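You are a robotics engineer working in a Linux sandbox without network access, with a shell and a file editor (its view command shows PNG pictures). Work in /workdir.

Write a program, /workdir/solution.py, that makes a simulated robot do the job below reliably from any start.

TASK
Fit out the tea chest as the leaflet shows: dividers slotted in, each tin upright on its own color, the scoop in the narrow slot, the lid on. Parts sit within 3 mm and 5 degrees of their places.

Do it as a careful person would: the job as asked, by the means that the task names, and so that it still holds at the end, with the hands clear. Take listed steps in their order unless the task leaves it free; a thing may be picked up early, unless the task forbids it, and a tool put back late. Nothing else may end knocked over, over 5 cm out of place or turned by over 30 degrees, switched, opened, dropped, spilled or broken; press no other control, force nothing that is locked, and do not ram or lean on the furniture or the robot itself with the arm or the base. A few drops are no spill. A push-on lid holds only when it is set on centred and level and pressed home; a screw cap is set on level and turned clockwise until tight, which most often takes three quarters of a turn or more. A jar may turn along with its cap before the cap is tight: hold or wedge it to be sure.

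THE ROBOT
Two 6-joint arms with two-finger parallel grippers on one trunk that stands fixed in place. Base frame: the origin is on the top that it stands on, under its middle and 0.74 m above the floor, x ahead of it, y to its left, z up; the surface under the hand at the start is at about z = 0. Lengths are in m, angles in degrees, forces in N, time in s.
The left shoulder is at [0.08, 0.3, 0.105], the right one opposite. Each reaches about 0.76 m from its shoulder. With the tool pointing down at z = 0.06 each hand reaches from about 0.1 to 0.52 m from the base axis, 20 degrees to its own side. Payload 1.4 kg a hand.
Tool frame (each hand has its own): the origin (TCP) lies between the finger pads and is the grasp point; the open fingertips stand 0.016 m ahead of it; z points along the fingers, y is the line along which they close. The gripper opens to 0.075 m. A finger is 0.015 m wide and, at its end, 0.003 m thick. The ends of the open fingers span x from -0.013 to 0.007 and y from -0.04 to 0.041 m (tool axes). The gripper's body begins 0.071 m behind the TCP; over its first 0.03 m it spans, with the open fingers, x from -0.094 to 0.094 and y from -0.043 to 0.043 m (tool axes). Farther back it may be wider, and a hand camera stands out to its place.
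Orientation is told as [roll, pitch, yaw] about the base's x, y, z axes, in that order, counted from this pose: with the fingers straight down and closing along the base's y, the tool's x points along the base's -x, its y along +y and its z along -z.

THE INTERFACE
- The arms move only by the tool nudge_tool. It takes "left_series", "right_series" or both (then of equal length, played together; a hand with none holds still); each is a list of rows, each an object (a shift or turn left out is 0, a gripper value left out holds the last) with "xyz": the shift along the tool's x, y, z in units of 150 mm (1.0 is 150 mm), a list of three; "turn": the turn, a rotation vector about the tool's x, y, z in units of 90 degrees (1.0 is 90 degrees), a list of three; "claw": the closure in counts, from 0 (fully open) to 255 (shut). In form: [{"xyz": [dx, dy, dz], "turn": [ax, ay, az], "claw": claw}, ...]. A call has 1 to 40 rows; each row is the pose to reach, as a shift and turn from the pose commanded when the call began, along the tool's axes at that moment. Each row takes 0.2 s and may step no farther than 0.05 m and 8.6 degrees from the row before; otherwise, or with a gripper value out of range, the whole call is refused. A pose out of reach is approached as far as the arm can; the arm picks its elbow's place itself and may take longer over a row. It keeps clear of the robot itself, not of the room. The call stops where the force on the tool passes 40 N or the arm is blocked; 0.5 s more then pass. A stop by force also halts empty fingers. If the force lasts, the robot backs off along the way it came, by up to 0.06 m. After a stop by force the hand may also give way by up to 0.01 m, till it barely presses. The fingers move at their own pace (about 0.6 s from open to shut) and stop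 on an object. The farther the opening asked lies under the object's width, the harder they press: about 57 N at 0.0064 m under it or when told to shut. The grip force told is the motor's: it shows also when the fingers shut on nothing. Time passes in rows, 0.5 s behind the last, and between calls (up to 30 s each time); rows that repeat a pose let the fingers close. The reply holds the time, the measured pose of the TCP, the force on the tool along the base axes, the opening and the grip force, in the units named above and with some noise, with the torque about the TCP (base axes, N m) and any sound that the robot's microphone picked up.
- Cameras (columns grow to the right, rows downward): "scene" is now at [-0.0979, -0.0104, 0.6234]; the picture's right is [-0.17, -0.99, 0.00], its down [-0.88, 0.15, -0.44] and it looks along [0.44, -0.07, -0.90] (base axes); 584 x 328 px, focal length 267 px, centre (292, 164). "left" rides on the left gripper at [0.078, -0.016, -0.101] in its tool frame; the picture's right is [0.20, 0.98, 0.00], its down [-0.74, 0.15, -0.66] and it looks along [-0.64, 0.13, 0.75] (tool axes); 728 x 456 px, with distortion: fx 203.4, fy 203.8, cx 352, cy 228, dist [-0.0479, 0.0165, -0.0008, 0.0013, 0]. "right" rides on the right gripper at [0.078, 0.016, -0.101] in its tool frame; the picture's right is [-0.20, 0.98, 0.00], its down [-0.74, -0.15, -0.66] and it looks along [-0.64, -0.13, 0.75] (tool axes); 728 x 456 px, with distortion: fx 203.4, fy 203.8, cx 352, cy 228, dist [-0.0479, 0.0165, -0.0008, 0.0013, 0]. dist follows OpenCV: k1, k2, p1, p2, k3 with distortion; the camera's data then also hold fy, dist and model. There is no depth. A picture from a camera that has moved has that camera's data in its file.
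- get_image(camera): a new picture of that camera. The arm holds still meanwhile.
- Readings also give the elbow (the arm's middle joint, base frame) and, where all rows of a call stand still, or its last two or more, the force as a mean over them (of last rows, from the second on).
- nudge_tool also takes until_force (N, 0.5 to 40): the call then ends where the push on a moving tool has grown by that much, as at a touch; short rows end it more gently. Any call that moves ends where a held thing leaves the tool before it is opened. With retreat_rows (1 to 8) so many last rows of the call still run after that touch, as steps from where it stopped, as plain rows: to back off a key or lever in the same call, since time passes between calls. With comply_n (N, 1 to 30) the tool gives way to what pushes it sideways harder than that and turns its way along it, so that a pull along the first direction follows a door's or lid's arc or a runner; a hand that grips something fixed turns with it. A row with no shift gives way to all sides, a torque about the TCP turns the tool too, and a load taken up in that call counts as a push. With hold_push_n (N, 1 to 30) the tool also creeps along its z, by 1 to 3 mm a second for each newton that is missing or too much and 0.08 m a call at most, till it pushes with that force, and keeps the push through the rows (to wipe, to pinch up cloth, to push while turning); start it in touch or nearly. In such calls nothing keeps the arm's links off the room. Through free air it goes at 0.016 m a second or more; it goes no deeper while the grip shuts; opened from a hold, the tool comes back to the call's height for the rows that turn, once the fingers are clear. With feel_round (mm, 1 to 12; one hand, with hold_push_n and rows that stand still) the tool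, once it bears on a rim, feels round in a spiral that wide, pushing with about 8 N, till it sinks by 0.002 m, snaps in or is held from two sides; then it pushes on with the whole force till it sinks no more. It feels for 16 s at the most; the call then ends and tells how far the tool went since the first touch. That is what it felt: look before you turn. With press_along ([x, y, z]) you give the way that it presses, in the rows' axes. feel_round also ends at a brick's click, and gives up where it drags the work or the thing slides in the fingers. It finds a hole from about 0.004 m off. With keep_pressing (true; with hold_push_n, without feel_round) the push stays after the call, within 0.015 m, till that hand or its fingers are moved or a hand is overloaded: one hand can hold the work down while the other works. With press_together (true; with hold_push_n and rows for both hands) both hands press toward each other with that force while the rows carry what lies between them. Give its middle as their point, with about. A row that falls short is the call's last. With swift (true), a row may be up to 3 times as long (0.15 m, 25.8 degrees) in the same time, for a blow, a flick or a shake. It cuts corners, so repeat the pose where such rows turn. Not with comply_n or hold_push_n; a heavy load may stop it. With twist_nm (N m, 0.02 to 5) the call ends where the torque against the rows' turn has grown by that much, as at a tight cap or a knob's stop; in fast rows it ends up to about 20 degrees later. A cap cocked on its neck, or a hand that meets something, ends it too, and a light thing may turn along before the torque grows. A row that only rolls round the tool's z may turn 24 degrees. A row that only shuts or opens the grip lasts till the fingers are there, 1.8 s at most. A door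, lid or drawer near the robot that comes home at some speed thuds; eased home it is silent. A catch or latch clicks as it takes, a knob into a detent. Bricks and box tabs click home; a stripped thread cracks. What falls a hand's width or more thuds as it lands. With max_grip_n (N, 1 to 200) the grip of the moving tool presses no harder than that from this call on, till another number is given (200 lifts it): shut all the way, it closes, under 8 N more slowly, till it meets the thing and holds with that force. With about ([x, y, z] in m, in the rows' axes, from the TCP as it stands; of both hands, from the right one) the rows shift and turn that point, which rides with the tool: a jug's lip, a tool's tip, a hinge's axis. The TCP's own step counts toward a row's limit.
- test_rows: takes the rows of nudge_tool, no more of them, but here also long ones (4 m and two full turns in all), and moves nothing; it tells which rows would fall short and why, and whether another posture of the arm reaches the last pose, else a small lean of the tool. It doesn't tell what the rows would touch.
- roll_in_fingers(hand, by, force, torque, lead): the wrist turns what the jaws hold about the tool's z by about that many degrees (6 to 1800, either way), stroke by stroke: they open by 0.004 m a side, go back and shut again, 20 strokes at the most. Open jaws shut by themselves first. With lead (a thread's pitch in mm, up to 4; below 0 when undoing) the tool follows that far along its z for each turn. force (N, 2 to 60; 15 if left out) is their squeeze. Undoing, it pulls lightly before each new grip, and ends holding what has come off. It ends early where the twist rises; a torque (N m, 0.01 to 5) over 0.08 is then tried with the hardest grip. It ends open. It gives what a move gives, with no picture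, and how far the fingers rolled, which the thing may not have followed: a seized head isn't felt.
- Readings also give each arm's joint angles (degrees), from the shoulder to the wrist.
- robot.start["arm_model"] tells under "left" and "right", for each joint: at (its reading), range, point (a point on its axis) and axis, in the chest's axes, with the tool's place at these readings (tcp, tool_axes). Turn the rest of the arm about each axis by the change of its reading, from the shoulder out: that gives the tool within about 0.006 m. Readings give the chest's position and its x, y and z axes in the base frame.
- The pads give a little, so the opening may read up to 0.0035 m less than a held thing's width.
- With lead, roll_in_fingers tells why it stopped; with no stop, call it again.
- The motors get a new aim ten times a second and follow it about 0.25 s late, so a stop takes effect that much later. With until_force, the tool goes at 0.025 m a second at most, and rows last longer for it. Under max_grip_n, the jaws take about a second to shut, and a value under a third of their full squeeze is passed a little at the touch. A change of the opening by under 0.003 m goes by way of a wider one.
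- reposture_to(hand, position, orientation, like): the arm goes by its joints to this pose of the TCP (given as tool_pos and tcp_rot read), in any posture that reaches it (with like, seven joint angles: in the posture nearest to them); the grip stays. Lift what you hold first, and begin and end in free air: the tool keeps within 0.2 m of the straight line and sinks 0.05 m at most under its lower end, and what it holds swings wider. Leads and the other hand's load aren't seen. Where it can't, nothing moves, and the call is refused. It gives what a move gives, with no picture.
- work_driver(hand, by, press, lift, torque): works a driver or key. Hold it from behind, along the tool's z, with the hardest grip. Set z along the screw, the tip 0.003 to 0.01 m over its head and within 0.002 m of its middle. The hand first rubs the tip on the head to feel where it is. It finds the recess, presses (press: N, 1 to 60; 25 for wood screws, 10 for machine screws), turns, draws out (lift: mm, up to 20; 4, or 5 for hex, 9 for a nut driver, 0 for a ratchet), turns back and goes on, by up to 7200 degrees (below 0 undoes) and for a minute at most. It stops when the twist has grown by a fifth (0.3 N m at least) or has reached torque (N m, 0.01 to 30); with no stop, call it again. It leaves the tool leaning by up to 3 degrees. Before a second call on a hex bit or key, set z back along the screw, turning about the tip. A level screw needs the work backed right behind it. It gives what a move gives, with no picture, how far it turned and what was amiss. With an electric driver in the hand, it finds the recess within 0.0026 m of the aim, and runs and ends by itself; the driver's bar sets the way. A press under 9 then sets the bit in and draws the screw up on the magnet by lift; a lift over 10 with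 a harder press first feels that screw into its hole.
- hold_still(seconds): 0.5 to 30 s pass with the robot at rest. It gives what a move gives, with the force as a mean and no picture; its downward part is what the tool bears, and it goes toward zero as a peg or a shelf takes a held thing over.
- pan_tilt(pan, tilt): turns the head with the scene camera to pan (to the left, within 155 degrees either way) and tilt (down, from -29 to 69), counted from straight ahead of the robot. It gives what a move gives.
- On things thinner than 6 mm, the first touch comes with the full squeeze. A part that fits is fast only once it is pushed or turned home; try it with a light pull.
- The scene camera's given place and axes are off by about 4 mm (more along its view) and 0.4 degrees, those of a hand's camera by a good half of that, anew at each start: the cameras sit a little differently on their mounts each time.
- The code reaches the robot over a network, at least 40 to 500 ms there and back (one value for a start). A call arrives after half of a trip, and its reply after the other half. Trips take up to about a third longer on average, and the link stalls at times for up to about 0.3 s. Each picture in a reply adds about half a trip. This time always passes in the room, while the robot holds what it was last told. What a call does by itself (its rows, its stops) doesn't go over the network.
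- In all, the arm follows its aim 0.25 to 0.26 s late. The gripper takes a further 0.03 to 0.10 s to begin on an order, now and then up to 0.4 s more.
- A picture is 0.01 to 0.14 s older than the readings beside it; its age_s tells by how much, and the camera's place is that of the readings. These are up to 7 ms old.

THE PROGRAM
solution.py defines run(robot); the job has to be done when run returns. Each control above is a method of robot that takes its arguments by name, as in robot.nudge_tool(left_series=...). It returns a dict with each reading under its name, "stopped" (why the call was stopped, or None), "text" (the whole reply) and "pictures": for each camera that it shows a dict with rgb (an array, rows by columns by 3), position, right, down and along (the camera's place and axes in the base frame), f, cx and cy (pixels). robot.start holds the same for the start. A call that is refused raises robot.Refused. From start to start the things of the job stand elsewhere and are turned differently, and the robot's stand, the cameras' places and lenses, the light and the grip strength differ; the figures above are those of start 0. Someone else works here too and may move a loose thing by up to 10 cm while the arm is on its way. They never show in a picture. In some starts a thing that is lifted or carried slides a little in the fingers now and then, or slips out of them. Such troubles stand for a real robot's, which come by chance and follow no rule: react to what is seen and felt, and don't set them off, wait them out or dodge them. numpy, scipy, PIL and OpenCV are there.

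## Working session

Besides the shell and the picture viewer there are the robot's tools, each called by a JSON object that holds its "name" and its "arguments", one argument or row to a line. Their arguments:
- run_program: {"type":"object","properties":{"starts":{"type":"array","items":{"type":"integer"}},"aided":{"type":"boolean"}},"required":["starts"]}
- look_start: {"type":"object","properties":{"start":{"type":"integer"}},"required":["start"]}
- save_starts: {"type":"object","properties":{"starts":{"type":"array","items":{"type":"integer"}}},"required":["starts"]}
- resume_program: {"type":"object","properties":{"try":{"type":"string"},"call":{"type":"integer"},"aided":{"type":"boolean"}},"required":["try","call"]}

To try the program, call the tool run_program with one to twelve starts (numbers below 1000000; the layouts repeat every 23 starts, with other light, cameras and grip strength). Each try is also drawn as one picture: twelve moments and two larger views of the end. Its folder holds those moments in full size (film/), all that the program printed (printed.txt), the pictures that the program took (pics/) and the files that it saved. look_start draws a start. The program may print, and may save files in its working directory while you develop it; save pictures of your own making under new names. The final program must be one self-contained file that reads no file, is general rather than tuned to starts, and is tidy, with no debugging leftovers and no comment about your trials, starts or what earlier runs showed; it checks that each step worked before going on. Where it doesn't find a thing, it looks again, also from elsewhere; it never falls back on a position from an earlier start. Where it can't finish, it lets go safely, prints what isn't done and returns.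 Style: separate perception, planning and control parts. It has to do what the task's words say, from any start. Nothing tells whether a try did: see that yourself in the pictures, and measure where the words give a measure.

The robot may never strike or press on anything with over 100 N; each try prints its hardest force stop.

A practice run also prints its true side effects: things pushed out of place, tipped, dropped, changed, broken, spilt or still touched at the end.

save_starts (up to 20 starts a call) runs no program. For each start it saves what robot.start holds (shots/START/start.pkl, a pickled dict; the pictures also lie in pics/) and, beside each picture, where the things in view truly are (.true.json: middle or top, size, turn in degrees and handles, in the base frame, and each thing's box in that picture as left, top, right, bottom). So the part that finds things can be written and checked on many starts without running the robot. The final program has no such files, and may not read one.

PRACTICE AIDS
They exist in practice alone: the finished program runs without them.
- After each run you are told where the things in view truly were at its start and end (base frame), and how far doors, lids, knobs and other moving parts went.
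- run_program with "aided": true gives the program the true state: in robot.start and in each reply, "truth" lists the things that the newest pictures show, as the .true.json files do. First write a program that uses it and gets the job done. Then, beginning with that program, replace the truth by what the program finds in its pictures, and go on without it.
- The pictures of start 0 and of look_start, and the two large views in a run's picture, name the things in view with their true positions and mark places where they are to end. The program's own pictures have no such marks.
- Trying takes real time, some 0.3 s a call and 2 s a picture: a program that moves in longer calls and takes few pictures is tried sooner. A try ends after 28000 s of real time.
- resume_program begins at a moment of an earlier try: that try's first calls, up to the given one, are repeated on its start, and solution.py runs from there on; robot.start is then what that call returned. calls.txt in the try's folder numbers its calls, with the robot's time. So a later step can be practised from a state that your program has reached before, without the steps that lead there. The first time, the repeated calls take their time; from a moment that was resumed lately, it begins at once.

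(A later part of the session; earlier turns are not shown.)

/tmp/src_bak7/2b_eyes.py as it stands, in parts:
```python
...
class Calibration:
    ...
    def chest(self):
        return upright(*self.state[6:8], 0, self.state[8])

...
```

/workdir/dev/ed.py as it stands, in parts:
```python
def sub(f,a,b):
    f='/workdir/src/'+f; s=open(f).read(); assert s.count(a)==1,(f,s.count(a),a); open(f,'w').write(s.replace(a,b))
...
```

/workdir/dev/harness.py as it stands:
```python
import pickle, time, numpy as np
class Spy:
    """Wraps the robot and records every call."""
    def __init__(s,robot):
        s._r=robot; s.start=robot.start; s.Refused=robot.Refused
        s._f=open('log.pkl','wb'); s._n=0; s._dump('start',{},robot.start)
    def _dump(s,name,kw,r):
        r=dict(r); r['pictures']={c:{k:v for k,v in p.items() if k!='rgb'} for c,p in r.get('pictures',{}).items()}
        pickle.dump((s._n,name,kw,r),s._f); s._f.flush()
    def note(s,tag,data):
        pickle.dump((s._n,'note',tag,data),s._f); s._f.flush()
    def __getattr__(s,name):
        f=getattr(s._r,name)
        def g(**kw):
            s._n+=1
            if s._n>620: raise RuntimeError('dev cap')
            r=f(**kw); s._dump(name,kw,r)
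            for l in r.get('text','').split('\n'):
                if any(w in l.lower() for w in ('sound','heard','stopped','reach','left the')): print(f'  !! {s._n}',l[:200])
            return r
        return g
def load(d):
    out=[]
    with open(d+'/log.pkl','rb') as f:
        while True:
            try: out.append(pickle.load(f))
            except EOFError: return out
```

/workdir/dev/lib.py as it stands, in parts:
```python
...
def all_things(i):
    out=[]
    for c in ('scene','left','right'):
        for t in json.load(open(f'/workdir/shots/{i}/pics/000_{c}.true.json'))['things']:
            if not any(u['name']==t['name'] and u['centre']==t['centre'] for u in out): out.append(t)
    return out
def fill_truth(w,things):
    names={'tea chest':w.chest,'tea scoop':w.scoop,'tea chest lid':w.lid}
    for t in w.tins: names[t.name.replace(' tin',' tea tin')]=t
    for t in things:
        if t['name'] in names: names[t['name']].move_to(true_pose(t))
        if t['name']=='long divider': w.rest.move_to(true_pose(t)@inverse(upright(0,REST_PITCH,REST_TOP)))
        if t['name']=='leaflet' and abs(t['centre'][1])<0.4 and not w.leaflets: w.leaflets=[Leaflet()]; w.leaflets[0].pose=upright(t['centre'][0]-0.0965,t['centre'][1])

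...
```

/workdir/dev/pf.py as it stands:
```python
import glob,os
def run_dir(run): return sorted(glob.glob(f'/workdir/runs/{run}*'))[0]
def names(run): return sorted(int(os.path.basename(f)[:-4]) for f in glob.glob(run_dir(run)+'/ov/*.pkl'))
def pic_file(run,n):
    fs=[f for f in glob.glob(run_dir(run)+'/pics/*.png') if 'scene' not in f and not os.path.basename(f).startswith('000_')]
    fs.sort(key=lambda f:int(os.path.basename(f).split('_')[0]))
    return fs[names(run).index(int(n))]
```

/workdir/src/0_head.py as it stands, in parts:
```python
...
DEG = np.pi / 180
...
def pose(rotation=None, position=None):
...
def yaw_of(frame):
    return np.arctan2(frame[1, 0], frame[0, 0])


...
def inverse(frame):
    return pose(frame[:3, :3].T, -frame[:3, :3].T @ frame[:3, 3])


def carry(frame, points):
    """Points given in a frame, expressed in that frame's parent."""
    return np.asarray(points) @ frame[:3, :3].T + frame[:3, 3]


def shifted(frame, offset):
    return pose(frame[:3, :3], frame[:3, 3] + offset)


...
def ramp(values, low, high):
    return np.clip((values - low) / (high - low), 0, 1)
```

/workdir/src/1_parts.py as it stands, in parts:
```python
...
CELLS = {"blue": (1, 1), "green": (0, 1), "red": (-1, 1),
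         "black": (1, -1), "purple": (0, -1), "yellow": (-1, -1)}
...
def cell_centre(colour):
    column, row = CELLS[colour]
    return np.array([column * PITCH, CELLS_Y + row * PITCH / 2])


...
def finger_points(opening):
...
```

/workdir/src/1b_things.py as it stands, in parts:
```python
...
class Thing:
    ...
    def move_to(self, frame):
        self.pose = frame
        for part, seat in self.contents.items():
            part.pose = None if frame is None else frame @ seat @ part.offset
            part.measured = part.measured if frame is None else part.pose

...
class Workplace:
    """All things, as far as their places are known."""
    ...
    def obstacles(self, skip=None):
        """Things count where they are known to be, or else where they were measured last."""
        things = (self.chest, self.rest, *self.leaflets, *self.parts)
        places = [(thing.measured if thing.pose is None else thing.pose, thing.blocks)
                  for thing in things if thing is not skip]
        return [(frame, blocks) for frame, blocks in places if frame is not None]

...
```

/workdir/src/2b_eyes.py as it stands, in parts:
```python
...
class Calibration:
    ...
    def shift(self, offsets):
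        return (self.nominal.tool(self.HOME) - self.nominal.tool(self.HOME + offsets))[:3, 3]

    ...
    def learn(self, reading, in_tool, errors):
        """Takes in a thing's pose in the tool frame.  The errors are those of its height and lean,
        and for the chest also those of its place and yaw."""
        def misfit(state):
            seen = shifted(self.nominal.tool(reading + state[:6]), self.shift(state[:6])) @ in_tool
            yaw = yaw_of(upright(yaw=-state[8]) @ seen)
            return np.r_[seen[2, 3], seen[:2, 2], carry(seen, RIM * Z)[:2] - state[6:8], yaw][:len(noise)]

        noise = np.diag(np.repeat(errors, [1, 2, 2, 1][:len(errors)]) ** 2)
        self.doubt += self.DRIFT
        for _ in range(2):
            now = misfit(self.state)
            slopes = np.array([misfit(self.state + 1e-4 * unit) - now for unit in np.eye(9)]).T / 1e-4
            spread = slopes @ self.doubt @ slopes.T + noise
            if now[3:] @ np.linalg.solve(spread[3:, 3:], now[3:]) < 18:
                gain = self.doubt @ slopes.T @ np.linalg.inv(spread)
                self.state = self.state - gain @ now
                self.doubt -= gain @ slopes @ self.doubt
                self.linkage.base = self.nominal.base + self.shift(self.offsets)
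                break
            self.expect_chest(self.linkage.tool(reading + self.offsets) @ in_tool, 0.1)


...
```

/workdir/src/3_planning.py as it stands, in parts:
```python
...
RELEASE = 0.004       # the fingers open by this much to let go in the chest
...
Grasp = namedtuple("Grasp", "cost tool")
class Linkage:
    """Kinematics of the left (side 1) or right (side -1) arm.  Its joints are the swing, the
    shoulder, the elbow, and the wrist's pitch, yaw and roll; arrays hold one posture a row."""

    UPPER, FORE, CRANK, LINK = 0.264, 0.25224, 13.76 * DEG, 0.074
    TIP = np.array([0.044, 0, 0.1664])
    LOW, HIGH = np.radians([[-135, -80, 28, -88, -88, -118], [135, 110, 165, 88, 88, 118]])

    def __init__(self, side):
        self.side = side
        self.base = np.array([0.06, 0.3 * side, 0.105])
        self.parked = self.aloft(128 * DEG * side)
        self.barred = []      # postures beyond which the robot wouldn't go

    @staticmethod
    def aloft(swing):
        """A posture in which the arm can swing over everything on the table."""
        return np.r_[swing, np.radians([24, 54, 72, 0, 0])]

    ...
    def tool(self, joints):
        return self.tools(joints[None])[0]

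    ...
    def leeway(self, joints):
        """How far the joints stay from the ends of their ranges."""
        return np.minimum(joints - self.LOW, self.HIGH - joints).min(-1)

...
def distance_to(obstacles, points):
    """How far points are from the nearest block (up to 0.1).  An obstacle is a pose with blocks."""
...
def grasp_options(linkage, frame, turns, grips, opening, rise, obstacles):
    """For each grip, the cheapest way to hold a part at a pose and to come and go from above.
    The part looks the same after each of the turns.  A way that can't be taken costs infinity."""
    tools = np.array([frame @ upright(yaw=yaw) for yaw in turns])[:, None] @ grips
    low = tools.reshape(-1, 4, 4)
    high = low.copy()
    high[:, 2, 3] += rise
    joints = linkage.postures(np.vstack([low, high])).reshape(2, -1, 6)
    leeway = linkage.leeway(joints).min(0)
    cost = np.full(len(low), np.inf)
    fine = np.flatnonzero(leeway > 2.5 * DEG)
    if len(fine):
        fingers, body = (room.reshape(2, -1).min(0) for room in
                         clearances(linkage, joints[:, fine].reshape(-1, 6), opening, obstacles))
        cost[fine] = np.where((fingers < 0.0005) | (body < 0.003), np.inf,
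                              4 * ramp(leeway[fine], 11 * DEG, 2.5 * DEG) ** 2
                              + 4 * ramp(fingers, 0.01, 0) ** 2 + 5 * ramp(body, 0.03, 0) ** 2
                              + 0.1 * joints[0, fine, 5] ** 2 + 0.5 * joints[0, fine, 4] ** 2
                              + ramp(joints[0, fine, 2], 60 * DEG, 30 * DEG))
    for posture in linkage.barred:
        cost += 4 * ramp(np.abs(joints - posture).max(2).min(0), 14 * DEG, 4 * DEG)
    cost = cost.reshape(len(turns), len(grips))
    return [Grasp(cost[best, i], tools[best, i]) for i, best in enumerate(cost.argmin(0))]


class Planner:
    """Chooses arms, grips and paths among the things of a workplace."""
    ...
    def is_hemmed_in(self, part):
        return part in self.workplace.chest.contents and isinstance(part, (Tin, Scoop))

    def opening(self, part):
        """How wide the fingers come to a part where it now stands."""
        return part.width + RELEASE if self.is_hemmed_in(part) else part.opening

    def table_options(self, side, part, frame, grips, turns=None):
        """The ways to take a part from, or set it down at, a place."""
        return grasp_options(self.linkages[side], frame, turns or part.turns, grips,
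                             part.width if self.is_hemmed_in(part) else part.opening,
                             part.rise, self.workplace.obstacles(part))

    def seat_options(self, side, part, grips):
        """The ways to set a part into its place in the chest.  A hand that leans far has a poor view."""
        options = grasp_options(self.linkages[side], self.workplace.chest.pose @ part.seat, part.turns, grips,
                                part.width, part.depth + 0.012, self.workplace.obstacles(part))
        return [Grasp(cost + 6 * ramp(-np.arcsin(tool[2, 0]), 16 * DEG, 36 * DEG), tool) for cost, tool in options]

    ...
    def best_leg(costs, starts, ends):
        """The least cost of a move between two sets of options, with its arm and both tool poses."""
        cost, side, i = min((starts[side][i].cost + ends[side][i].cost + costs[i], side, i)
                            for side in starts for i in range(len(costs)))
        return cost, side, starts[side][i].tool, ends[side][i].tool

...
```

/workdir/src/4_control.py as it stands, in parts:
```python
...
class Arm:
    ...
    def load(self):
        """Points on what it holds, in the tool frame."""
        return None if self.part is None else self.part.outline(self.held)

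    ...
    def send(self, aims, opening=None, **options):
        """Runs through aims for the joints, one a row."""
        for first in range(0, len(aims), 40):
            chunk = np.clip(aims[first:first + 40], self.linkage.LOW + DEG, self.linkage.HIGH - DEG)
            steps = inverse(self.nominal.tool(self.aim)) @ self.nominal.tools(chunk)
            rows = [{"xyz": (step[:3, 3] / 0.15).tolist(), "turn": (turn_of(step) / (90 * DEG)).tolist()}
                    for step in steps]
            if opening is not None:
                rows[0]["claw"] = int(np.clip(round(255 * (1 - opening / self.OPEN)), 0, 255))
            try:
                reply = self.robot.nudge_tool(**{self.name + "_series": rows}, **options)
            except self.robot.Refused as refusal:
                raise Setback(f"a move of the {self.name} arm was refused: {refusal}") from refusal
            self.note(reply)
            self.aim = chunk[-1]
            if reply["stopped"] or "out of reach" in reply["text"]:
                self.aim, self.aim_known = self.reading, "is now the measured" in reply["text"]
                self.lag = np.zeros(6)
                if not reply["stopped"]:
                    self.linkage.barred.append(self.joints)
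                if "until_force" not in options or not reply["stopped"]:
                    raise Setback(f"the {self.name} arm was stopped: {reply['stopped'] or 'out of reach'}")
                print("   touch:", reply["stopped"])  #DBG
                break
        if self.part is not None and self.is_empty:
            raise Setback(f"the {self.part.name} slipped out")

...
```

```bash
cd /workdir/dev; cat > t48.py <<'E'
"""drift of seated tins, by the program's own later looks"""
import re,glob,sys,numpy as np
def nums(s): return [float(x) for x in re.findall(r'-?\d+\.?\d*',s)]
for pat in sys.argv[1:]:
  for d in sorted(glob.glob(f'/workdir/runs/{pat}*')):
    seq={}; part=None
    for l in open(d+'/trace.txt'):
        if l.startswith('=='): part=l[3:].split()[0]
        m=re.match(r'\s+\[(\d+)\] (\w+) tin within sup (\S+) n (\d+) (.*)',l)
        if m and float(m.group(3))>0.45: seq.setdefault(m.group(2),[]).append((part,nums(m.group(5))[:2]))
    out=[]
    for c,s in seq.items():
        last=np.array(s[-1][1]); own=np.array([x for p,x in s if p==c][-1] if any(p==c for p,x in s) else s[0][1])
        jumps=[f'{p}{np.round(np.array(x)-np.array(s[i][1]),1)}' for i,(p,x) in enumerate(s[1:]) if p!=c and np.linalg.norm(np.array(x)-s[i][1])>0.9]
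        out.append(f'{c[:3]} {np.hypot(*own):.1f}>{np.hypot(*last):.1f}'+(' '+','.join(jumps) if jumps else ''))
    print(d.split('/')[-1],' | '.join(out))
E
python3 t48.py 036 037 038
```

```text
036_start69 blu 1.2>1.6 | gre 0.3>1.0 | red 0.5>0.4 | bla 0.4>0.5 | pur 0.3>1.0 | yel 0.3>0.7
036_start70 
036_start74 blu 0.3>1.0 | gre 0.8>0.7 | red 0.9>1.0 | bla 0.6>0.8 | pur 0.6>0.6 | yel 0.5>0.8
036_start75 blu 1.2>0.8 | gre 1.1>1.1 yellow[ 0.8 -0.7],scoop[-0.5  0.8] | red 0.3>0.9 black[0.8 0.3] | bla 0.3>0.6 yellow[0.3 0.9],scoop[-0.5 -0.8] | pur 1.2>1.4 | yel 0.8>0.8
037_start76 blu 0.7>0.5 scoop[-1.   0.7] | gre 1.0>0.7 | red 0.8>0.8 | bla 0.9>0.8 | pur 0.6>0.5 | yel 0.5>0.5
037_start77 blu 0.3>0.5 | gre 1.0>1.0 | red 0.9>1.2 | bla 1.2>1.6 | pur 0.2>0.4 | yel 1.0>1.1
037_start78 blu 1.2>0.9 | gre 1.1>1.0 | red 1.0>1.1 | bla 1.6>1.6 | pur 1.0>1.9 | yel 1.5>1.2
037_start79 blu 0.9>0.8 purple[ 1.3 -0. ],scoop[-1.  -0.2] | gre 1.5>1.4 yellow[-0.6  0.8] | red 0.6>0.5 | bla 1.0>0.9 | pur 0.5>0.3 | yel 0.3>0.4
037_start80 blu 0.8>0.8 black[-0.6  1. ] | gre 0.6>0.5 black[ 0.2 -0.9] | red 0.8>0.5 | bla 0.8>0.6 | pur 0.2>0.2 | yel 1.3>0.8
037_start81 blu 1.1>1.3 | gre 0.8>1.7 | red 1.0>2.3 scoop[0.8 1. ] | bla 0.2>0.2 | pur 0.9>1.4 | yel 1.0>1.2
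037_start82 blu 0.8>0.8 yellow[ 1.  -0.6],scoop[-1.1  0.9] | gre 0.5>0.8 black[0.4 1.8],purple[-0.4 -1.7] | red 1.0>1.5 | bla 0.3>0.3 | pur 1.3>1.6 | yel 1.1>1.1
037_start83 blu 0.8>1.9 black[ 0.7 -0.7] | gre 0.5>0.7 | red 0.9>0.6 | bla 1.1>1.1 | pur 0.6>0.9 | yel 0.9>0.9
038_start70 blu 0.5>0.6 | gre 0.5>0.6 black[0.4 1. ] | red 0.9>1.5 | bla 1.0>1.2 | pur 1.5>1.4 | yel 1.2>1.9
038_start76 blu 0.7>0.5 | gre 0.9>2.2 purple[3.4 0.5] | red 0.4>0.4 | bla 1.2>1.4 | pur 1.9>1.4 | yel 1.1>1.5
038_start78 blu 0.2>0.9 scoop[-1.  -0.4] | gre 1.4>0.9 | red 1.1>0.7 | bla 1.0>1.4 | pur 1.6>1.5 scoop[-1.  -0.2] | yel 0.7>0.5
038_start81 blu 1.0>1.1 | gre 1.9>1.0 | red 0.6>2.6 scoop[ 1.7 -0. ] | bla 0.5>0.3 | pur 0.2>0.5 | yel 0.4>0.4
038_start84 blu 0.7>0.8 yellow[-2.   1.1],scoop[ 1.8 -0.8] | gre 0.9>1.5 black[-0.1  1.2] | red 1.6>1.3 black[ 1.1 -0.5] | bla 0.3>0.7 | pur 0.5>1.3 yellow[-0. -1.],scoop[1.  0.2] | yel 1.8>1.2
038_start85 blu 0.4>0.4 | gre 0.2>0.2
038_start86 blu 0.9>0.4 | gre 0.9>1.0 | red 1.6>2.4 scoop[ 0.3 -1.1] | bla 1.4>1.3 | pur 0.7>1.5 | yel 0.4>0.8
038_start87 
038_start88 blu 1.5>1.7 | gre 1.5>1.9 | red 1.5>2.9 scoop[-0.5  1. ] | bla 1.2>1.0 purple[-0.8  0.6] | pur 1.7>1.9 scoop[ 0.7 -1. ] | yel 0.4>0.5
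038_start89 blu 1.0>1.1 | gre 0.9>3.1 red[2.8 1. ],purple[-1.2  1.9] | red 1.0>1.2 | bla 0.9>1.4 | pur 0.8>1.6 | yel 0.4>0.3
038_start90 blu 1.5>1.6 scoop[ 0.8 -0.6] | gre 0.7>0.8 | red 1.1>1.6 | bla 1.5>1.7 | pur 0.2>0.1 | yel 1.4>1.5
038_start91 blu 0.4>0.6 | gre 0.6>0.6
```

```bash
cd /workdir/dev; awk '/^== red/,/^== yellow/' ../runs/038_start89/trace.txt | cut -c1-170 | grep -v "held \|free vs" | head -80; echo; awk '/^== purple/,/^== yellow/' ../runs/038_start76/trace.txt | cut -c1-170| grep -v "held \|free vs"
```

```text
== red tin
  plan red tin -1  2.35
    [154] red tin r0 sup 0.87 n 79 d [ 1.7 -6.9  1.9] [-0.4 -0.9 -0. ]
    [156] red tin r0 sup 0.88 n 80 d [ 1.1 -0.3  1.9] [-0.5 -1.   0. ]
    [159] red tin r0 sup 0.93 n 61 d [ 0.9 -0.3  1.9] [-0.5 -0.6 -0. ]
  plan red tin -1  3.11
  seat [ 32. -29. 139.  69.   1. -39.]
  path merit [5, 1000, 1000, 1000, 1000, 1000, 1000, 1000, 1000, 1000, 1000, 1000, 1000, 1000, 1000, 1000, 1000, 1000, 1000, 1000, 1000, 1000, 1000] [ 58.  -8. 116.  71. 
    [162] chest r0 sup 0.79 n 879 d [1.5 1.8 0.3] [ 0.1 -0.3 -0. ]
    [164] chest r0 sup 0.67 n 852 d [ 0.  -0.  -0.2] [-0.1 -0.2  0.1]
    [166] chest r0 sup 0.69 n 827 d [-0.2  0.1  0.1] [-0.  -0.1  0.1]
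   line [-0.52 -0.56 -0.74] [-0.22  0.42 -0.11] top -0.5 chest [ 229.  -317.8] -3.8
    [168] chest r0 sup 0.71 n 810 d [ 0.3 -0.5  0. ] [ 0.  -0.1 -0.2]
   sink 30 [-0.42 -0.1   0.35] [-0.16  0.42 -0.29] top 0.5 chest [ 229.2 -318.2] -4.0
    [170] chest r0 sup 0.74 n 759 d [-0.3  0.6  0.3] [-0.1 -0.   0.1]
   sink 1 [ 0.08  1.23 -0.05] [ 0.22 -0.07 -0.67] top 0.0 chest [ 229.  -317.6] -3.9
    [172] chest r0 sup 0.72 n 752 d [-0.2  0.2  0.1] [ 0. -0.  0.]
   centre [-0.66  0.74  0.1 ] [ 0.25 -0.07 -0.67] top 0.2 chest [ 228.8 -317.5] -3.9
    [175] chest r0 sup 0.62 n 785 d [-0.2 -0.9 -0. ] [-0.2  0.4  0.1]
    [175] red tin within sup 0.88 n 69 [-0.89  0.55 -0.09] [ 0.1 -0.1  0. ]
    [175] blue tin within sup 0.84 n 52 [0.18 0.97 0.24] [ 0.1 -0.2 -0. ]
    [175] green tin within sup 0.78 n 40 [3.13 1.79 0.08] [0. 0. 0.]
  PLACED [-0.89  0.55 -0.09] [ 0.07 -0.06  0.  ]
== black tin
  plan black tin -1  0.84
    [177] black tin r0 sup 0.94 n 83 d [ 1.7 -3.3 -1.1] [ 0.6 -0.4 -0. ]
    [179] black tin r0 sup 0.95 n 85 d [ 0.4  0.4 -1.2] [ 0.7 -0.3 -0. ]
    [182] black tin r0 sup 0.96 n 63 d [ 0.2  1.2 -0.8] [ 0.7 -0.1 -0. ]
  plan black tin -1  0.79
  seat [-12.  -1. 118.  62.  -1.  22.]
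    [185] chest r0 sup 0.60 n 751 d [ 0.9 -0.5 -0.4] [-0.1  0.4  0.1]
    [187] chest r0 sup 0.62 n 744 d [-0.3  0.2 -0.2] [ 0.1  0.3 -0.1]
    [189] chest r0 sup 0.59 n 724 d [-0.3 -0.1 -0.7] [0.1 0.3 0. ]
    [189] chest r0.04 sup 0.59 n 729 d [-0.3 -0.1 -0.7] [0.1 0.3 0. ]
    [189] chest r0.13 sup 0.59 n 729 d [-0.3 -0.1 -0.7] [0.1 0.3 0. ]
   line [-0.65 -0.73 -0.48] [ 0.25 -0.    0.01] top -0.4 chest [ 230.3 -318.6] -3.8
    [191] chest r0 sup 0.58 n 666 d [-0.2  0.2 -0.5] [-0.   0.3 -0.1]
    [191] chest r0.01 sup 0.58 n 667 d [-0.2  0.2 -0.5] [-0.   0.3 -0.1]
   sink 30 [ 0.51 -0.48 -0.39] [ 0.15 -0.18 -0.  ] top -0.3 chest [ 230.3 -318.5] -3.9
    [193] chest r0 sup 0.59 n 528 d [-0.2 -0.5 -0.5] [-0.1  0.2 -0.2]
    [193] chest r0.01 sup 0.59 n 527 d [-0.2 -0.5 -0.5] [-0.1  0.2 -0.2]
   sink 1 [ 0.2  -0.46 -0.61] [ 0.12 -0.19  0.05] top -0.5 chest [ 230.2 -318.9] -4.0
    [196] chest r0 sup 0.60 n 734 d [-0.3  0.  -0.1] [ 0.1  0.2 -0.1]
    [196] black tin within sup 0.94 n 69 [ 0.63 -0.61 -0.08] [ 0. -0. -0.]
    [196] blue tin within sup 0.58 n 45 [-0.55  1.1   0.28] [ 0.  -0.2  0. ]
    [196] green tin within sup 0.92 n 49 [2.39 1.47 0.12] [-0.1  0.  -0. ]
    [196] red tin within sup 0.53 n 10 [-0.63  0.62 -0.09] [ 0.1 -0.   0. ]
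  PLACED [ 0.63 -0.61 -0.08] [ 0.03 -0.03 -0.  ]
== purple tin
  plan purple tin -1  1.51
    [198] purple tin r0 sup 0.76 n 68 d [ 2.2 -1.8  4.1] [-1.  -1.2  0. ]
    [200] purple tin r0 sup 0.81 n 71 d [ 1.5 -0.8  3.6] [-0.9 -1.2  0. ]
    [203] purple tin r0 sup 0.87 n 54 d [ 1.5 -1.   2.9] [-0.8 -1.6 -0. ]
  plan purple tin -1  3.22
  seat [ -9. -11. 128.  65.  -0.  -4.]
    [206] chest r0 sup 0.74 n 675 d [-2.1 -0.  -1.4] [-0.2  0.5  0.3]
    [208] chest r0 sup 0.71 n 628 d [ 0.9  0.  -1.1] [-0.   0.   0.1]
    [210] chest r0 sup 0.70 n 591 d [-0.1  0.1 -0.8] [0.  0.2 0.1]
   line [-1.12  0.6  -1.87] [-0.01  0.26 -0.06] top -1.8 chest [ 229.9 -318.8] -3.7
    [212] chest r0 sup 0.73 n 561 d [-0.1 -0.3 -1. ] [-0.1  0.1 -0.1]
   sink 30 [-0.08  0.32  0.51] [-0.05  0.1  -0.01] top 0.6 chest [ 229.9 -319. ] -3.8
    [214] chest r0 sup 0.70 n 465 d [-0.  -0.2 -0.5] [-0.1  0.  -0.2]
   sink 1 [ 1.27 -0.13 -0.19] [-0.02  0.01  0.01] top -0.2 chest [ 229.8 -319.2] -4.0
    [216] chest r0 sup 0.74 n 478 d [ 0.  -0.2 -0.1] [ 0.  -0.1  0. ]
   centre [-0.34 -0.02 -0.07] [-0.15 -0.15 -0.01] top 0.0 chest [ 229.7 -319.5] -3.9
    [219] chest r0 sup 0.73 n 630 d [-0.5  0.8 -0.4] [0.1 0.2 0.2]
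    [219] purple tin within sup 0.67 n 51 [-0.7   0.29  0.06] [-0. -0.  0.]
    [219] blue tin within sup 0.78 n 18 [-0.47  1.4   0.08] [-0.  -0.1  0. ]
    [219] green tin within sup 0.69 n 57 [1.17 3.33 0.2 ] [ 0. -0. -0.]
    [219] red tin within sup 0.74 n 61 [-0.88  0.48 -0.27] [ 0.1 -0.  -0. ]
    [219] black tin within sup 0.95 n 62 [ 0.1  -0.78 -0.09] [ 0.1 -0.1 -0. ]
  PLACED [-0.7   0.29  0.06] [-0.03 -0.01  0.  ]
== yellow tin

== purple tin
  plan purple tin 1  1.91
    [184] purple tin r0 sup 0.68 n 59 d [0.4 2.4 1.3] [ 0.1 -1.  -0. ]
    [186] purple tin r0 sup 0.76 n 67 d [-0.3 -0.1  1.2] [-0.3 -0.1  0. ]
    [189] purple tin r0 sup 0.86 n 55 d [-0.   0.1  1.4] [-0.4 -0.1 -0. ]
  plan purple tin 1  2.18
  seat [-51.  11. 108.  66.  -4.  36.]
    [193] chest r0 sup 0.81 n 661 d [-2.2  1.7 -0. ] [0.2 0.5 0.1]
    [195] chest r0 sup 0.82 n 637 d [-0.9 -0.7 -0.8] [-0.   0.3  0. ]
    [197] chest r0 sup 0.76 n 585 d [-0.1  0.1 -0.6] [ 0.   0.2 -0. ]
   line [-0.93 -0.26 -0.86] [0.1  0.36 0.  ] top -0.7 chest [270.5 123.9] -87.4
    [199] chest r0 sup 0.82 n 572 d [-0.2 -0.  -0.4] [ 0.   0.1 -0. ]
   sink 30 [ 0.78 -0.05 -0.4 ] [ 0.02  0.21 -0.14] top -0.3 chest [270.4 123.8] -87.4
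    [201] chest r0 sup 0.81 n 498 d [-0.  -0.3 -0.4] [-0.2  0.1  0. ]
   sink 1 [ 0.97  0.68 -0.43] [ 0.05 -0.15 -0.17] top -0.4 chest [270.3 123.5] -87.4
    [204] chest r0 sup 0.77 n 613 d [ 0.2 -0.2  0.2] [ 0.2  0.1 -0.1]
    [204] purple tin within sup 0.69 n 55 [1.31 1.37 0.09] [-0. -0. -0.]
    [204] blue tin within sup 0.44 n 7 [ 0.83 -0.03  0.13] [-0.1 -0.1 -0. ]
    [204] green tin within sup 0.74 n 42 [2.51 1.01 0.07] [-0.1 -0.   0. ]
    [204] red tin within sup 0.88 n 70 [ 0.55  0.03 -0.15] [0.1 0.2 0. ]
    [204] black tin within sup 0.96 n 64 [0.96 1.21 0.07] [-0.1  0.   0. ]
  PLACED [1.31 1.37 0.09] [-0.05 -0.04 -0.  ]
== yellow tin
```

```bash
cd /workdir/dev; cat > t49.py <<'E'
"""finger clearance at release against the neighbours' shift"""
from lib import *
import re
def nums(s): return [float(x) for x in re.findall(r'-?\d+\.?\d*',s)]
rows=[]
for pat in sys.argv[1:]:
  for d in sorted(glob.glob(f'/workdir/runs/{pat}*')):
    last={}; part=None; pic=None; rel=None; now={}
    for l in open(d+'/trace.txt'):
        m=re.match(r'\s+\[(\d+)\]',l)
        if m: pic=int(m.group(1))
        if l.startswith('=='): part=l[3:].split()[0]
        if 'sink 1 ' in l or 'centre [' in l: rel=pic
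        m=re.match(r'\s+\[(\d+)\] (\w+) tin within sup (\S+) n (\d+) (.*)',l)
        if m and float(m.group(3))>0.55 and int(m.group(4))>30: now[m.group(2)]=np.array(nums(m.group(5))[:2])
        if 'PLACED' in l and rel and part in CELLS:
            eyes,side,p=pickle.load(open(f"{d}/ov/{rel:03d}.pkl",'rb')); arm=eyes.arms[side]; w=eyes.workplace
            for t in w.tins:
                if t.colour in now and t.colour in last and t.colour!=part and np.linalg.norm(cell_centre(t.colour)-cell_centre(part))<0.06:
                    T=w.chest.pose@shifted(t.seat,np.r_[last[t.colour]/1000,0])
                    pts=carry(arm.tool,finger_points(0.051)); dd=distance_to([(T,t.blocks)],pts); k=dd.argmin()
                    rows.append((dd.min()*1000,np.linalg.norm(now[t.colour]-last[t.colour]),d.split('/')[-1],part,t.colour,(now[t.colour]-last[t.colour]).round(1),(finger_points(0.051)[k]*1000).round(),round(-np.degrees(np.arcsin(arm.tool[2,0]))),round(yaw_of(inverse(w.chest.pose)@arm.tool)/DEG)))
            rel=None
        if 'PLACED' in l: last.update(now); now={}
rows.sort(key=lambda r:r[0])
for r in rows:
    if r[0]<3.5 or r[1]>1.2: print(f'{r[0]:.1f} {r[1]:.1f}',*r[2:])
print(len(rows),np.percentile([r[0] for r in rows],[10,25,50,75]))
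E
python3 t49.py 036 037 038
```

```text
-0.0 2.9 038_start89 red green [2.8 1. ] [-20. -31.   0.] -1 -106
1.2 0.7 038_start89 yellow red [-0.5 -0.5] [-20.  31.   0.] 12 -135
1.5 1.0 037_start83 black blue [ 0.7 -0.7] [ -1. -31.   0.] 0 -1
1.8 0.8 038_start89 yellow purple [-0.8 -0.1] [-20. -31.   0.] 12 -135
2.0 0.1 038_start81 purple green [ 0.1 -0.1] [ 8. 31.  0.] 0 150
2.2 3.4 038_start76 purple green [3.4 0.5] [-1. 31.  0.] -7 180
2.5 0.5 038_start76 yellow red [-0.1 -0.5] [-1. 31.  4.] 0 -180
2.9 0.2 037_start76 purple green [0.1 0.1] [ 8. 31.  0.] 12 150
2.9 0.4 038_start84 purple green [0.3 0.3] [-1. 31.  0.] 0 180
3.1 0.4 037_start82 yellow purple [-0.1  0.4] [ -1. -31.   0.] 0 -90
3.3 2.2 038_start89 purple green [-1.2  1.9] [-3. 32. -5.] -2 180
107 [ 3.446  5.649  8.406 10.322]
```

```bash
cd /workdir/dev; cat > t50.py <<'E'
"""finger clearance of the planned seat grasp of the tins (direct legs only)"""
from lib import *
from multiprocessing import Pool
def one(i):
    w=Workplace(); fill_truth(w,all_things(i)); P=Planner(w,{s:Linkage(s) for s in (1,-1)},lambda p:True); out=[]
    for part in w.parts:
        if isinstance(part,(Tin,Scoop)) and part.pose is not None and w.chest.pose is not None and part.name!='blue tin':
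            ends={s:P.seat_options(s,part,part.grips) for s in (1,-1)}
            cost,side,a,b=P.best_leg(part.grip_costs,{s:P.table_options(s,part,part.pose,part.grips) for s in (1,-1)},ends)
            if not np.isfinite(cost): cost,side,a,b=P.best_leg(part.grip_costs,{s:[Grasp(3,None)]*len(part.grips) for s in (1,-1)},ends)
            f=distance_to(w.obstacles(part),carry(b,finger_points(part.width+0.004))).min()
            out.append(f"{'LR'[side<0]}{'*' if a is None else ' '}{cost:4.1f} t{-np.degrees(np.arcsin(b[2,0])):3.0f} f{f*1000:4.1f}")
        w.rest.contents.pop(part,None); w.chest.contents[part]=part.seat; w.chest.move_to(w.chest.pose)
    return f'{i:2d} '+' | '.join(out)
if __name__=='__main__':
    with Pool(2) as p: print('\n'.join(p.map(one,range(23))))
E
time python3 t50.py
```

```text
 0 R  1.3 t -0 f 5.0 | R  1.2 t  6 f 4.3 | R  1.0 t  6 f 4.6 | R  1.1 t -0 f 5.0 | R 12.4 t 42 f 2.4 | R  3.6 t 12 f-0.3
 1 L  1.2 t 12 f 4.3 | L  1.3 t 12 f 4.3 | L  1.2 t  6 f 4.6 | L  1.1 t -0 f 5.0 | L 13.2 t 48 f 2.4 | L  2.7 t -0 f 1.7
 2 R  1.1 t -0 f 5.0 | R  1.0 t -0 f 5.0 | R  0.9 t -0 f 5.1 | R  1.3 t -0 f 4.0 | R  2.3 t 12 f 3.0 | R* 5.4 t -0 f 1.7
 3 R  1.3 t 12 f 4.3 | R  1.0 t  6 f 4.6 | R  0.8 t -0 f 5.1 | R  2.8 t 18 f 4.3 | L 11.5 t 42 f 2.7 | R  2.9 t -0 f 1.7
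 4 L  8.6 t 36 f 5.7 | L  1.0 t -0 f 5.1 | L  2.3 t 18 f 4.3 | L  1.2 t -0 f 4.0 | L  1.2 t -0 f 4.0 | L  2.5 t -0 f 1.7
 5 L  1.2 t 12 f 4.3 | L  1.2 t 12 f 4.3 | L  1.1 t -0 f 5.0 | L  1.1 t -0 f 5.0 | L  2.3 t 12 f 2.0 | R 16.2 t 30 f-0.7
 6 L  8.6 t 36 f 5.7 | R  1.2 t 12 f 4.3 | R  1.1 t -0 f 5.0 | R  1.5 t 12 f 4.3 | L  2.3 t 18 f 3.8 | R* 5.4 t -0 f 1.7
 7 L  1.0 t -0 f 5.0 | L  1.1 t  6 f 4.6 | L  1.0 t -0 f 5.1 | L  1.9 t 12 f 2.0 | L  1.2 t -0 f 4.0 | L  2.5 t -0 f 1.7
 8 L  1.0 t  6 f 4.6 | L  1.2 t 12 f 4.3 | L  1.0 t  6 f 4.6 | L  1.2 t 12 f 4.3 | L  1.2 t 12 f 4.3 | R* 5.4 t -0 f 1.7
 9 L  1.0 t -0 f 5.0 | L  1.1 t -0 f 5.0 | L 13.2 t 42 f 6.2 | L  1.1 t -0 f 4.0 | L  0.9 t -0 f 5.1 | L  2.6 t -0 f 1.7
10 L  2.0 t 18 f 4.3 | L  1.1 t  6 f 4.6 | L  1.0 t -0 f 5.0 | L  1.1 t  6 f 4.6 | L  1.0 t -0 f 5.1 | L  2.7 t -0 f 1.7
11 L  1.3 t 12 f 4.3 | L  1.8 t 12 f 4.3 | L  1.2 t 12 f 4.3 | L  1.4 t 12 f 4.3 | L  2.7 t 18 f 4.3 | L  5.2 t 18 f-0.7
12 L  6.4 t 30 f 5.1 | L  1.0 t -0 f 5.0 | L  1.1 t  6 f 4.6 | L  1.1 t -0 f 4.0 | L  1.6 t 12 f 4.3 | L* 5.4 t -0 f 1.7
13 R  8.9 t 36 f 5.7 | R  1.2 t 12 f 4.3 | L 15.2 t 48 f 5.5 | R  4.3 t 24 f 4.6 | R  1.1 t -0 f 5.1 | R  5.2 t  6 f 0.9
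14 R  2.0 t 18 f 4.3 | R  1.6 t -0 f 4.0 | R  1.0 t -0 f 5.0 | R  1.1 t  6 f 4.6 | R  1.3 t 12 f 4.3 | R  2.7 t -0 f 1.7
15 L  8.6 t 36 f 5.7 | L  8.6 t 36 f 6.1 | R  0.9 t -0 f 5.1 | R  1.1 t -0 f 4.0 | R  1.8 t -0 f 4.0 | R* 5.4 t -0 f 1.7
16 L  2.3 t 18 f 3.8 | L  7.3 t-12 f 3.8 | L  1.1 t  6 f 4.6 | L  1.1 t -0 f 5.0 | L  1.1 t -0 f 5.1 | L  2.6 t -0 f 1.7
17 L  1.2 t 12 f 4.3 | L  1.2 t 12 f 4.3 | L  1.2 t  6 f 4.7 | L  1.6 t 12 f 4.3 | R  1.0 t  6 f 4.6 | L* 5.5 t -0 f 1.7
18 L  2.3 t 18 f 3.8 | L  1.8 t 12 f 4.3 | L  1.7 t 12 f 3.7 | L  1.6 t  6 f 2.1 | L  1.4 t -0 f 4.0 | L  6.5 t -6 f-0.7
19 R  1.0 t  6 f 4.6 | R  2.1 t 18 f 4.3 | L  5.1 t 24 f 3.2 | R  0.9 t -0 f 5.0 | L 11.0 t 36 f 2.5 | R  2.7 t -0 f 1.7
20 R 11.7 t 42 f 2.7 | R  2.0 t -0 f 4.8 | R  0.8 t -0 f 5.1 | R  1.6 t -0 f 2.1 | R  6.9 t-12 f 0.3 | R  3.4 t -0 f 1.7
21 L  0.9 t -0 f 5.0 | L  0.8 t -0 f 5.1 | L  1.7 t 12 f 3.7 | L  1.2 t -0 f 4.0 | L  1.4 t -0 f 4.0 | L  2.6 t -0 f 1.7
22 R  6.4 t 30 f 5.1 | L 13.6 t 48 f 5.5 | R  1.0 t  6 f 4.6 | R  1.1 t -0 f 4.0 | R  1.1 t -0 f 4.0 | R  2.6 t -0 f 1.7
real	1m0.683s
user	1m57.562s
sys	0m1.923s
```

```bash
cd /workdir/dev; python3 t45.py 036 037 038 | sort -k3,3 -k2,2 | cut -c1-200
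```

```text
start69 long  REV R [ 47  -6 130  56   0 -45] +
start70 long  REV L [-16  29  89  61   0 -33] FFFFN F(-4.3,1.4,15) F(-3.3,1.2,14) F(-2.7,2.0,13) F(-1.8,2.1,12) N(-6,3,31)
start70 long  REV L [-17  30  88  62  -1 -33] F+ F(-2.7,1.1,10)
start75 long  REV R [ 34   8 116  55   0 -47] F+ F(-3.8,-2.0,11)
start76 long  REV L [-39   7 119  50   5  49] +
start76 long  REV L [-39   8 117  51   5  49] +
start78 long  REV L [-21  -6 131  49  -4 -33] +
start78 long  REV L [-22  -6 132  49  -3 -33] +
start81 long  REV L [-25   6 121  40  -4 -16] +
start81 long  REV L [-25   6 122  40  -3 -16] +
start82 long  REV R [ 21  15 108  57   0 -63] F+ F(-1.4,0.5,7)
start83 long  REV R [  5  19 102  60   0 -19] +
start84 long  REV R [  9  -4 127  56   0  17] +
start85 long  REV L [-34  11 115  36 -18 -43] +
start88 long  REV R [ 19  10 116  61  -2  15] +
start89 long  REV R [ -3  -9 131  62   0   0] +
start91 long  REV R [  7  17 104  59   0  -1] +
start74 long  cam R [48 26 92 62  0 55] +
start77 long  cam R [ 60  25  93  61   0 -24] FF+ F(-0.4,1.2,10) F(-0.4,0.1,8)
start79 long  cam R [  66   36   78   64    6 -102] F+ F(0.2,1.1,10)
start80 long  cam R [ 47  40  69  67  -4 -41] F+ F(0.6,2.5,7)
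start86 long  cam R [ 55  17 105  58   0  59] +
start87 long  cam R [ 45  45  62  63  -7 -36] FFFF+ F(0.0,2.1,4) F(0.1,1.5,4) F(0.1,2.1,4) F(-0.0,1.8,4)
start87 long  cam R [ 46  42  65  63  -6 -29] FFFFF F(0.0,2.7,8) F(-0.3,1.4,8) F(0.6,3.0,6) F(0.6,1.9,6) F(-0.3,3.3,9)
start90 long  cam R [64 43 65 66  3 28] +
start90 long  cam R [65 41 69 66  3 29] FFFFF F(0.5,-1.5,8) F(1.4,-2.3,6) F(0.5,-1.3,8) F(1.4,-2.0,6) F(1.7,-1.8,5)
start69 first REV R [ 23  -2 127  55  -1  22] +
start70 first REV L [-25  36  77  67   0  46] NNNNN N(-0,7,38) N(-0,5,38) N(0,6,38) N(-1,5,38) N(-0,6,38)
start70 first REV L [-25  36  78  66   0  45] +
start70 first REV L [-25  38  76  67   0  48] NNNNN N(-0,6,38) N(1,7,38) N(-1,6,38) N(-0,6,38) N(-0,6,38)
start75 first REV R [ 26  17 105  59   0  34] +
start76 first REV L [-28   9 115  51  -3 -29] +
start76 first REV L [-28   9 116  51  -3 -29] +
start78 first REV L [-41  -7 131  51   3  37] +
start78 first REV L [-41  -8 132  51   3  37] +
start81 first REV L [-34   2 123  49  11  62] +
start81 first REV L [-35   3 122  50  10  62] +
start82 first REV R [16 27 92 62  0 21] +
start83 first REV R [-7 23 97 60  0 59] +
start84 first REV R [ 33  -9 135  56   0 -50] +
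start87 first REV L [-33  36  80  53  -5 -23] NNNNN N(-4,7,36) N(-4,7,36) N(-4,8,36) N(-5,8,33) N(19,4,36)
start88 first REV R [ 34   6 119  55   1 -62] +
start89 first REV R [ 27 -23 144  60   1 -59] +
start91 first REV R [ 23   4 122  54   1 -75] +
start69 secon REV R [ 34   5 121  55   0  34] +
start70 secon REV L [-31  29  91  61  -1  39] +
start75 secon REV R [ 18  11 112  57   0  25] +
start76 secon REV L [-36  16 106  53  -4 -39] +
start76 secon REV L [-36  16 107  53  -3 -38] +
start78 secon REV L [-35   5 120  55   0  44] +
start78 secon REV L [-35   5 120  55   0  44] +
start81 secon REV L [-33  15 107  55   4  64] +
start81 secon REV L [-33  15 108  55   4  64] +
start82 secon REV R [ 8 24 96 60  0 11] +
start83 secon REV R [-13  13 111  57   0  54] +
start84 secon REV R [ 25  -1 127  55   1 -57] +
start85 secon REV L [-34  32  84  64   0  43] +
start88 secon REV R [ 41  -5 129  55   0 -54] +
start89 secon REV R [ 19 -11 135  56   1 -66] +
start91 secon REV R [ 20  15 109  56   0 -77] +
start74 first cam R [ 55  35  79  66   0 -28] F+ F(0.3,1.8,9)
start77 first cam R [ 46  17 104  59  -1  52] F+ F(0.9,-1.2,7)
start79 first cam R [ 58  43  65  60  -4 -17] +
start80 first cam R [37 37 75 64  3 35] +
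start85 first cam R [ 57  50  53  60 -16 -42] +
start86 first cam R [ 62  26  91  62   0 -24] +
start90 first cam R [ 57  38  74  67   0 111] N++++ N(-6,1,32)
start74 secon cam R [ 62  31  85  64   0 -21] +
start77 secon cam R [51 26 91 62  0 57] +
start79 secon cam R [ 65  40  69  59  -2 -12] +
start80 secon cam R [44 41 67 63  8 43] +
start86 secon cam R [ 70  22  98  60   0 -16] +
start90 secon cam R [ 57  24  98  54  -8 109] NN+NN N(9,-3,35) N(9,0,35) N(11,5,36) N(9,5,37)
start90 secon cam R [ 74  38  74  64  -5 -54] ++
```

```bash
cd /workdir; diff -r /tmp/src_bak9 src | head -70; cmp solution.py dev/baseline_041.py && echo same; ls runs | tail -4; cat dev/ed.py
```

```text
diff -r /tmp/src_bak9/1_parts.py src/1_parts.py
314c314
< ARM_RADIUS, OWN_MARGIN = 0.035, 0.014      # the robot keeps that margin from its own parts
---
> ARM_RADIUS = 0.035
327c327
<     (upright(0.06, y), np.array([post(0.042, 0, 0.14), block(box(-0.047, 0.047, -0.111, 0.111, -0.01, 0.055))]))
---
>     (upright(0.06, y), np.array([post(0.042, 0, 0.14), block(box(-0.036, 0.036, -0.1, 0.1, -0.01, 0.004))]))
328a329,331
> # The robot keeps a hand out of these boxes round its arms' feet, and its fingers that far from the upper arm.
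> KEEP_OUT = [(upright(0.06, y), np.array([block(box(-0.044, 0.044, -0.108, 0.108, -0.01, 0.053))])) for y in (-0.3, 0.3)]
> KEEP_OFF = 0.049
diff -r /tmp/src_bak9/3_planning.py src/3_planning.py
25a26
>         self.barred = []      # postures beyond which the robot wouldn't go
132c133,135
<              distance_to_line(shoulder, elbow, np.hstack([fingers, body])) - ARM_RADIUS - OWN_MARGIN]
---
>              distance_to_line(shoulder, elbow, body) - ARM_RADIUS,
>              3 * (distance_to_line(shoulder, elbow, fingers) - KEEP_OFF),
>              3 * distance_to(KEEP_OUT, np.hstack([fingers, body])).min(1)]
156a160,161
>     for posture in linkage.barred:
>         cost += 4 * ramp(np.abs(joints - posture).max(2).min(0), 14 * DEG, 4 * DEG)
diff -r /tmp/src_bak9/4_control.py src/4_control.py
104a105,106
>                 if not reply["stopped"]:
>                     self.linkage.barred.append(self.joints)
same
040_start0
041_start105
041_start108
041_start114
def sub(f,a,b):
    f='/workdir/src/'+f; s=open(f).read(); assert s.count(a)==1,(f,s.count(a),a); open(f,'w').write(s.replace(a,b))
def between(f,a,b,new):
    f='/workdir/src/'+f; s=open(f).read(); assert s.count(a)==1,(f,s.count(a),a); i=s.index(a); j=s.index(b,i+1) if b else len(s); open(f,'w').write(s[:i]+new+s[j:])
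```

```bash
cd /workdir/dev; python3 - <<'E'
from ed import *
# (a) limits follow the offsets
sub('3_planning.py','''    LOW, HIGH = np.radians([[-135, -80, 28, -88, -88, -118], [135, 110, 165, 88, 88, 118]])
''','')
sub('3_planning.py','''        self.parked = self.aloft(128 * DEG * side)
''','''        self.limits = np.radians([[-135, -80, 28, -88, -88, -118], [135, 110, 165, 88, 88, 118]])
        self.parked = self.aloft(128 * DEG * side)
''')
sub('3_planning.py','np.minimum(joints - self.LOW, self.HIGH - joints)','np.minimum(joints - self.limits[0], self.limits[1] - joints)')
sub('2b_eyes.py','''                self.linkage.base = self.nominal.base + self.shift(self.offsets)
''','''                self.linkage.base = self.nominal.base + self.shift(self.offsets)
                self.linkage.limits = self.nominal.limits + self.offsets
''')
sub('4_control.py','self.linkage.LOW + DEG, self.linkage.HIGH - DEG)','self.nominal.limits[0] + DEG, self.nominal.limits[1] - DEG)')
sub('4_control.py','''            steps = inverse(self.nominal.tool(self.aim))''','''            print("   CLIPPED", np.degrees(np.abs(chunk - aims[first:first + 40]).max(0)).round(1)) if np.abs(chunk - aims[first:first + 40]).max() > 0.5 * DEG else None  #DBG
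            steps = inverse(self.nominal.tool(self.aim))''')
# finger clearance with the opening at release
sub('3_planning.py','(fingers < 0.0005) | (body < 0.003)','(fingers < -0.0015) | (body < 0.003)')
sub('3_planning.py','4 * ramp(fingers, 0.01, 0) ** 2','6 * ramp(fingers, 0.008, 0) ** 2')
sub('3_planning.py','''grips,
                             part.width if self.is_hemmed_in(part) else part.opening,
                             part.rise,''','''grips,
                             self.opening(part), part.rise,''')
sub('3_planning.py','part.width, part.depth + 0.012','part.width + RELEASE, part.depth + 0.012')
E
grep -n "LOW\|HIGH" ../src/*.py; python3 t50.py
```

```text
 0 R  1.1 t -0 f 5.0 | R  1.2 t -0 f 5.0 | R  1.1 t -0 f 5.1 | R  1.0 t -0 f 5.0 | R 13.1 t 42 f 2.4 | R  5.8 t  6 f 0.9
 1 L  1.5 t 12 f 4.3 | L  1.6 t 12 f 4.3 | L  1.1 t -0 f 5.0 | L  1.0 t -0 f 5.0 | L 13.8 t 48 f 2.4 | L  4.1 t -0 f 1.7
 2 R  0.9 t -0 f 5.0 | R  0.9 t -0 f 5.0 | R  0.9 t -0 f 5.1 | R  1.7 t -0 f 4.0 | R  2.8 t 12 f 3.0 | R* 6.7 t -0 f 1.7
 3 R  1.5 t -0 f 5.0 | R  1.0 t -0 f 5.0 | R  0.8 t -0 f 5.1 | R  3.2 t 18 f 4.3 | L 12.7 t 42 f 2.7 | R  4.3 t -0 f 1.7
 4 L  8.7 t 36 f 5.7 | L  0.9 t -0 f 5.0 | L  2.7 t 18 f 4.3 | L  1.6 t -0 f 4.0 | L  1.6 t -0 f 4.0 | L  3.9 t -0 f 1.7
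 5 L  1.5 t 12 f 4.3 | L  1.5 t 12 f 4.3 | L  0.9 t -0 f 5.0 | L  1.1 t -0 f 5.0 | L  2.8 t 18 f 3.8 | R 18.7 t 30 f-0.7
 6 L  8.7 t 36 f 5.7 | R  1.5 t 12 f 4.3 | R  0.9 t -0 f 5.0 | R  1.9 t 12 f 4.3 | L  2.8 t 18 f 3.8 | R* 6.8 t -0 f 1.7
 7 L  0.9 t -0 f 5.0 | L  1.2 t -0 f 5.0 | L  0.9 t -0 f 5.0 | L  2.6 t 12 f 3.0 | L  1.6 t -0 f 4.0 | L  3.9 t -0 f 1.7
 8 L  1.0 t -0 f 5.0 | L  1.5 t 12 f 4.3 | L  0.9 t -0 f 5.0 | L  1.5 t  6 f 4.6 | L  1.6 t 12 f 4.3 | R* 6.8 t -0 f 1.7
 9 L  0.9 t -0 f 5.0 | L  1.0 t -0 f 5.0 | L 13.2 t 42 f 6.2 | L  1.0 t -0 f 5.0 | L  0.9 t -0 f 5.1 | L  4.0 t -0 f 1.7
10 L  2.4 t 18 f 4.3 | L  1.2 t  6 f 4.6 | L  0.9 t -0 f 5.0 | L  1.3 t -0 f 5.0 | L  1.0 t -0 f 5.1 | L  4.1 t -0 f 1.7
11 L  1.7 t 12 f 4.3 | L  2.2 t 12 f 4.3 | L  1.5 t 12 f 4.3 | L  1.7 t 12 f 4.3 | L  3.1 t 18 f 4.3 | L  8.2 t 18 f-0.7
12 L  6.6 t 30 f 5.1 | L  0.8 t -0 f 5.0 | L  1.3 t -0 f 5.0 | L  1.2 t -0 f 5.0 | L  1.9 t 12 f 4.3 | L* 6.8 t -0 f 1.7
13 R  9.1 t 36 f 5.7 | R  1.5 t 12 f 4.3 | L 15.3 t 48 f 5.5 | R  4.6 t 24 f 4.6 | R  1.1 t -0 f 5.1 | R  7.0 t -0 f 1.7
14 R  2.4 t 18 f 4.3 | R  1.6 t -0 f 5.0 | R  0.9 t -0 f 5.0 | R  1.0 t -0 f 5.0 | R  1.6 t 12 f 4.3 | R  4.0 t -0 f 1.7
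15 L  8.8 t 36 f 5.7 | L  8.7 t 36 f 6.1 | R  0.9 t -0 f 5.1 | R  1.5 t -0 f 4.0 | R  2.1 t -0 f 4.0 | R* 6.8 t -0 f 1.7
16 L  2.8 t 18 f 3.8 | L  7.6 t-12 f 3.9 | L  1.3 t  6 f 4.6 | L  1.1 t -0 f 5.0 | L  1.0 t -0 f 5.1 | L  4.0 t -0 f 1.7
17 L  1.5 t 12 f 4.3 | L  1.5 t 12 f 4.3 | L  1.1 t -0 f 5.0 | L  2.0 t 12 f 4.3 | R  1.2 t  6 f 4.6 | L 15.1 t-12 f-0.7
18 L  2.8 t 18 f 3.8 | L  2.0 t 12 f 3.7 | L  1.9 t -6 f 4.6 | L  2.5 t  6 f 3.4 | L  1.8 t -0 f 4.0 | L  9.3 t-12 f-0.7
19 R  1.0 t -0 f 5.0 | R  2.5 t 18 f 4.3 | L  5.6 t 24 f 3.2 | R  0.9 t -0 f 5.0 | L 12.1 t 36 f 2.3 | R  4.0 t -0 f 1.7
20 R 12.9 t 42 f 2.7 | R  1.8 t -0 f 4.8 | R  0.8 t -0 f 5.1 | R  1.9 t -6 f 4.2 | R 10.2 t-12 f 0.3 | R  4.8 t -0 f 1.7
21 L  0.9 t -0 f 5.0 | L  0.8 t -0 f 5.1 | L  1.7 t 12 f 4.1 | L  1.6 t -0 f 4.0 | L  1.5 t -0 f 5.1 | L  3.9 t -0 f 1.7
22 R  6.7 t 30 f 5.1 | L 13.8 t 48 f 5.5 | R  1.2 t -0 f 5.0 | R  1.5 t -0 f 4.0 | R  1.5 t -0 f 4.0 | R  3.9 t -0 f 1.7
```

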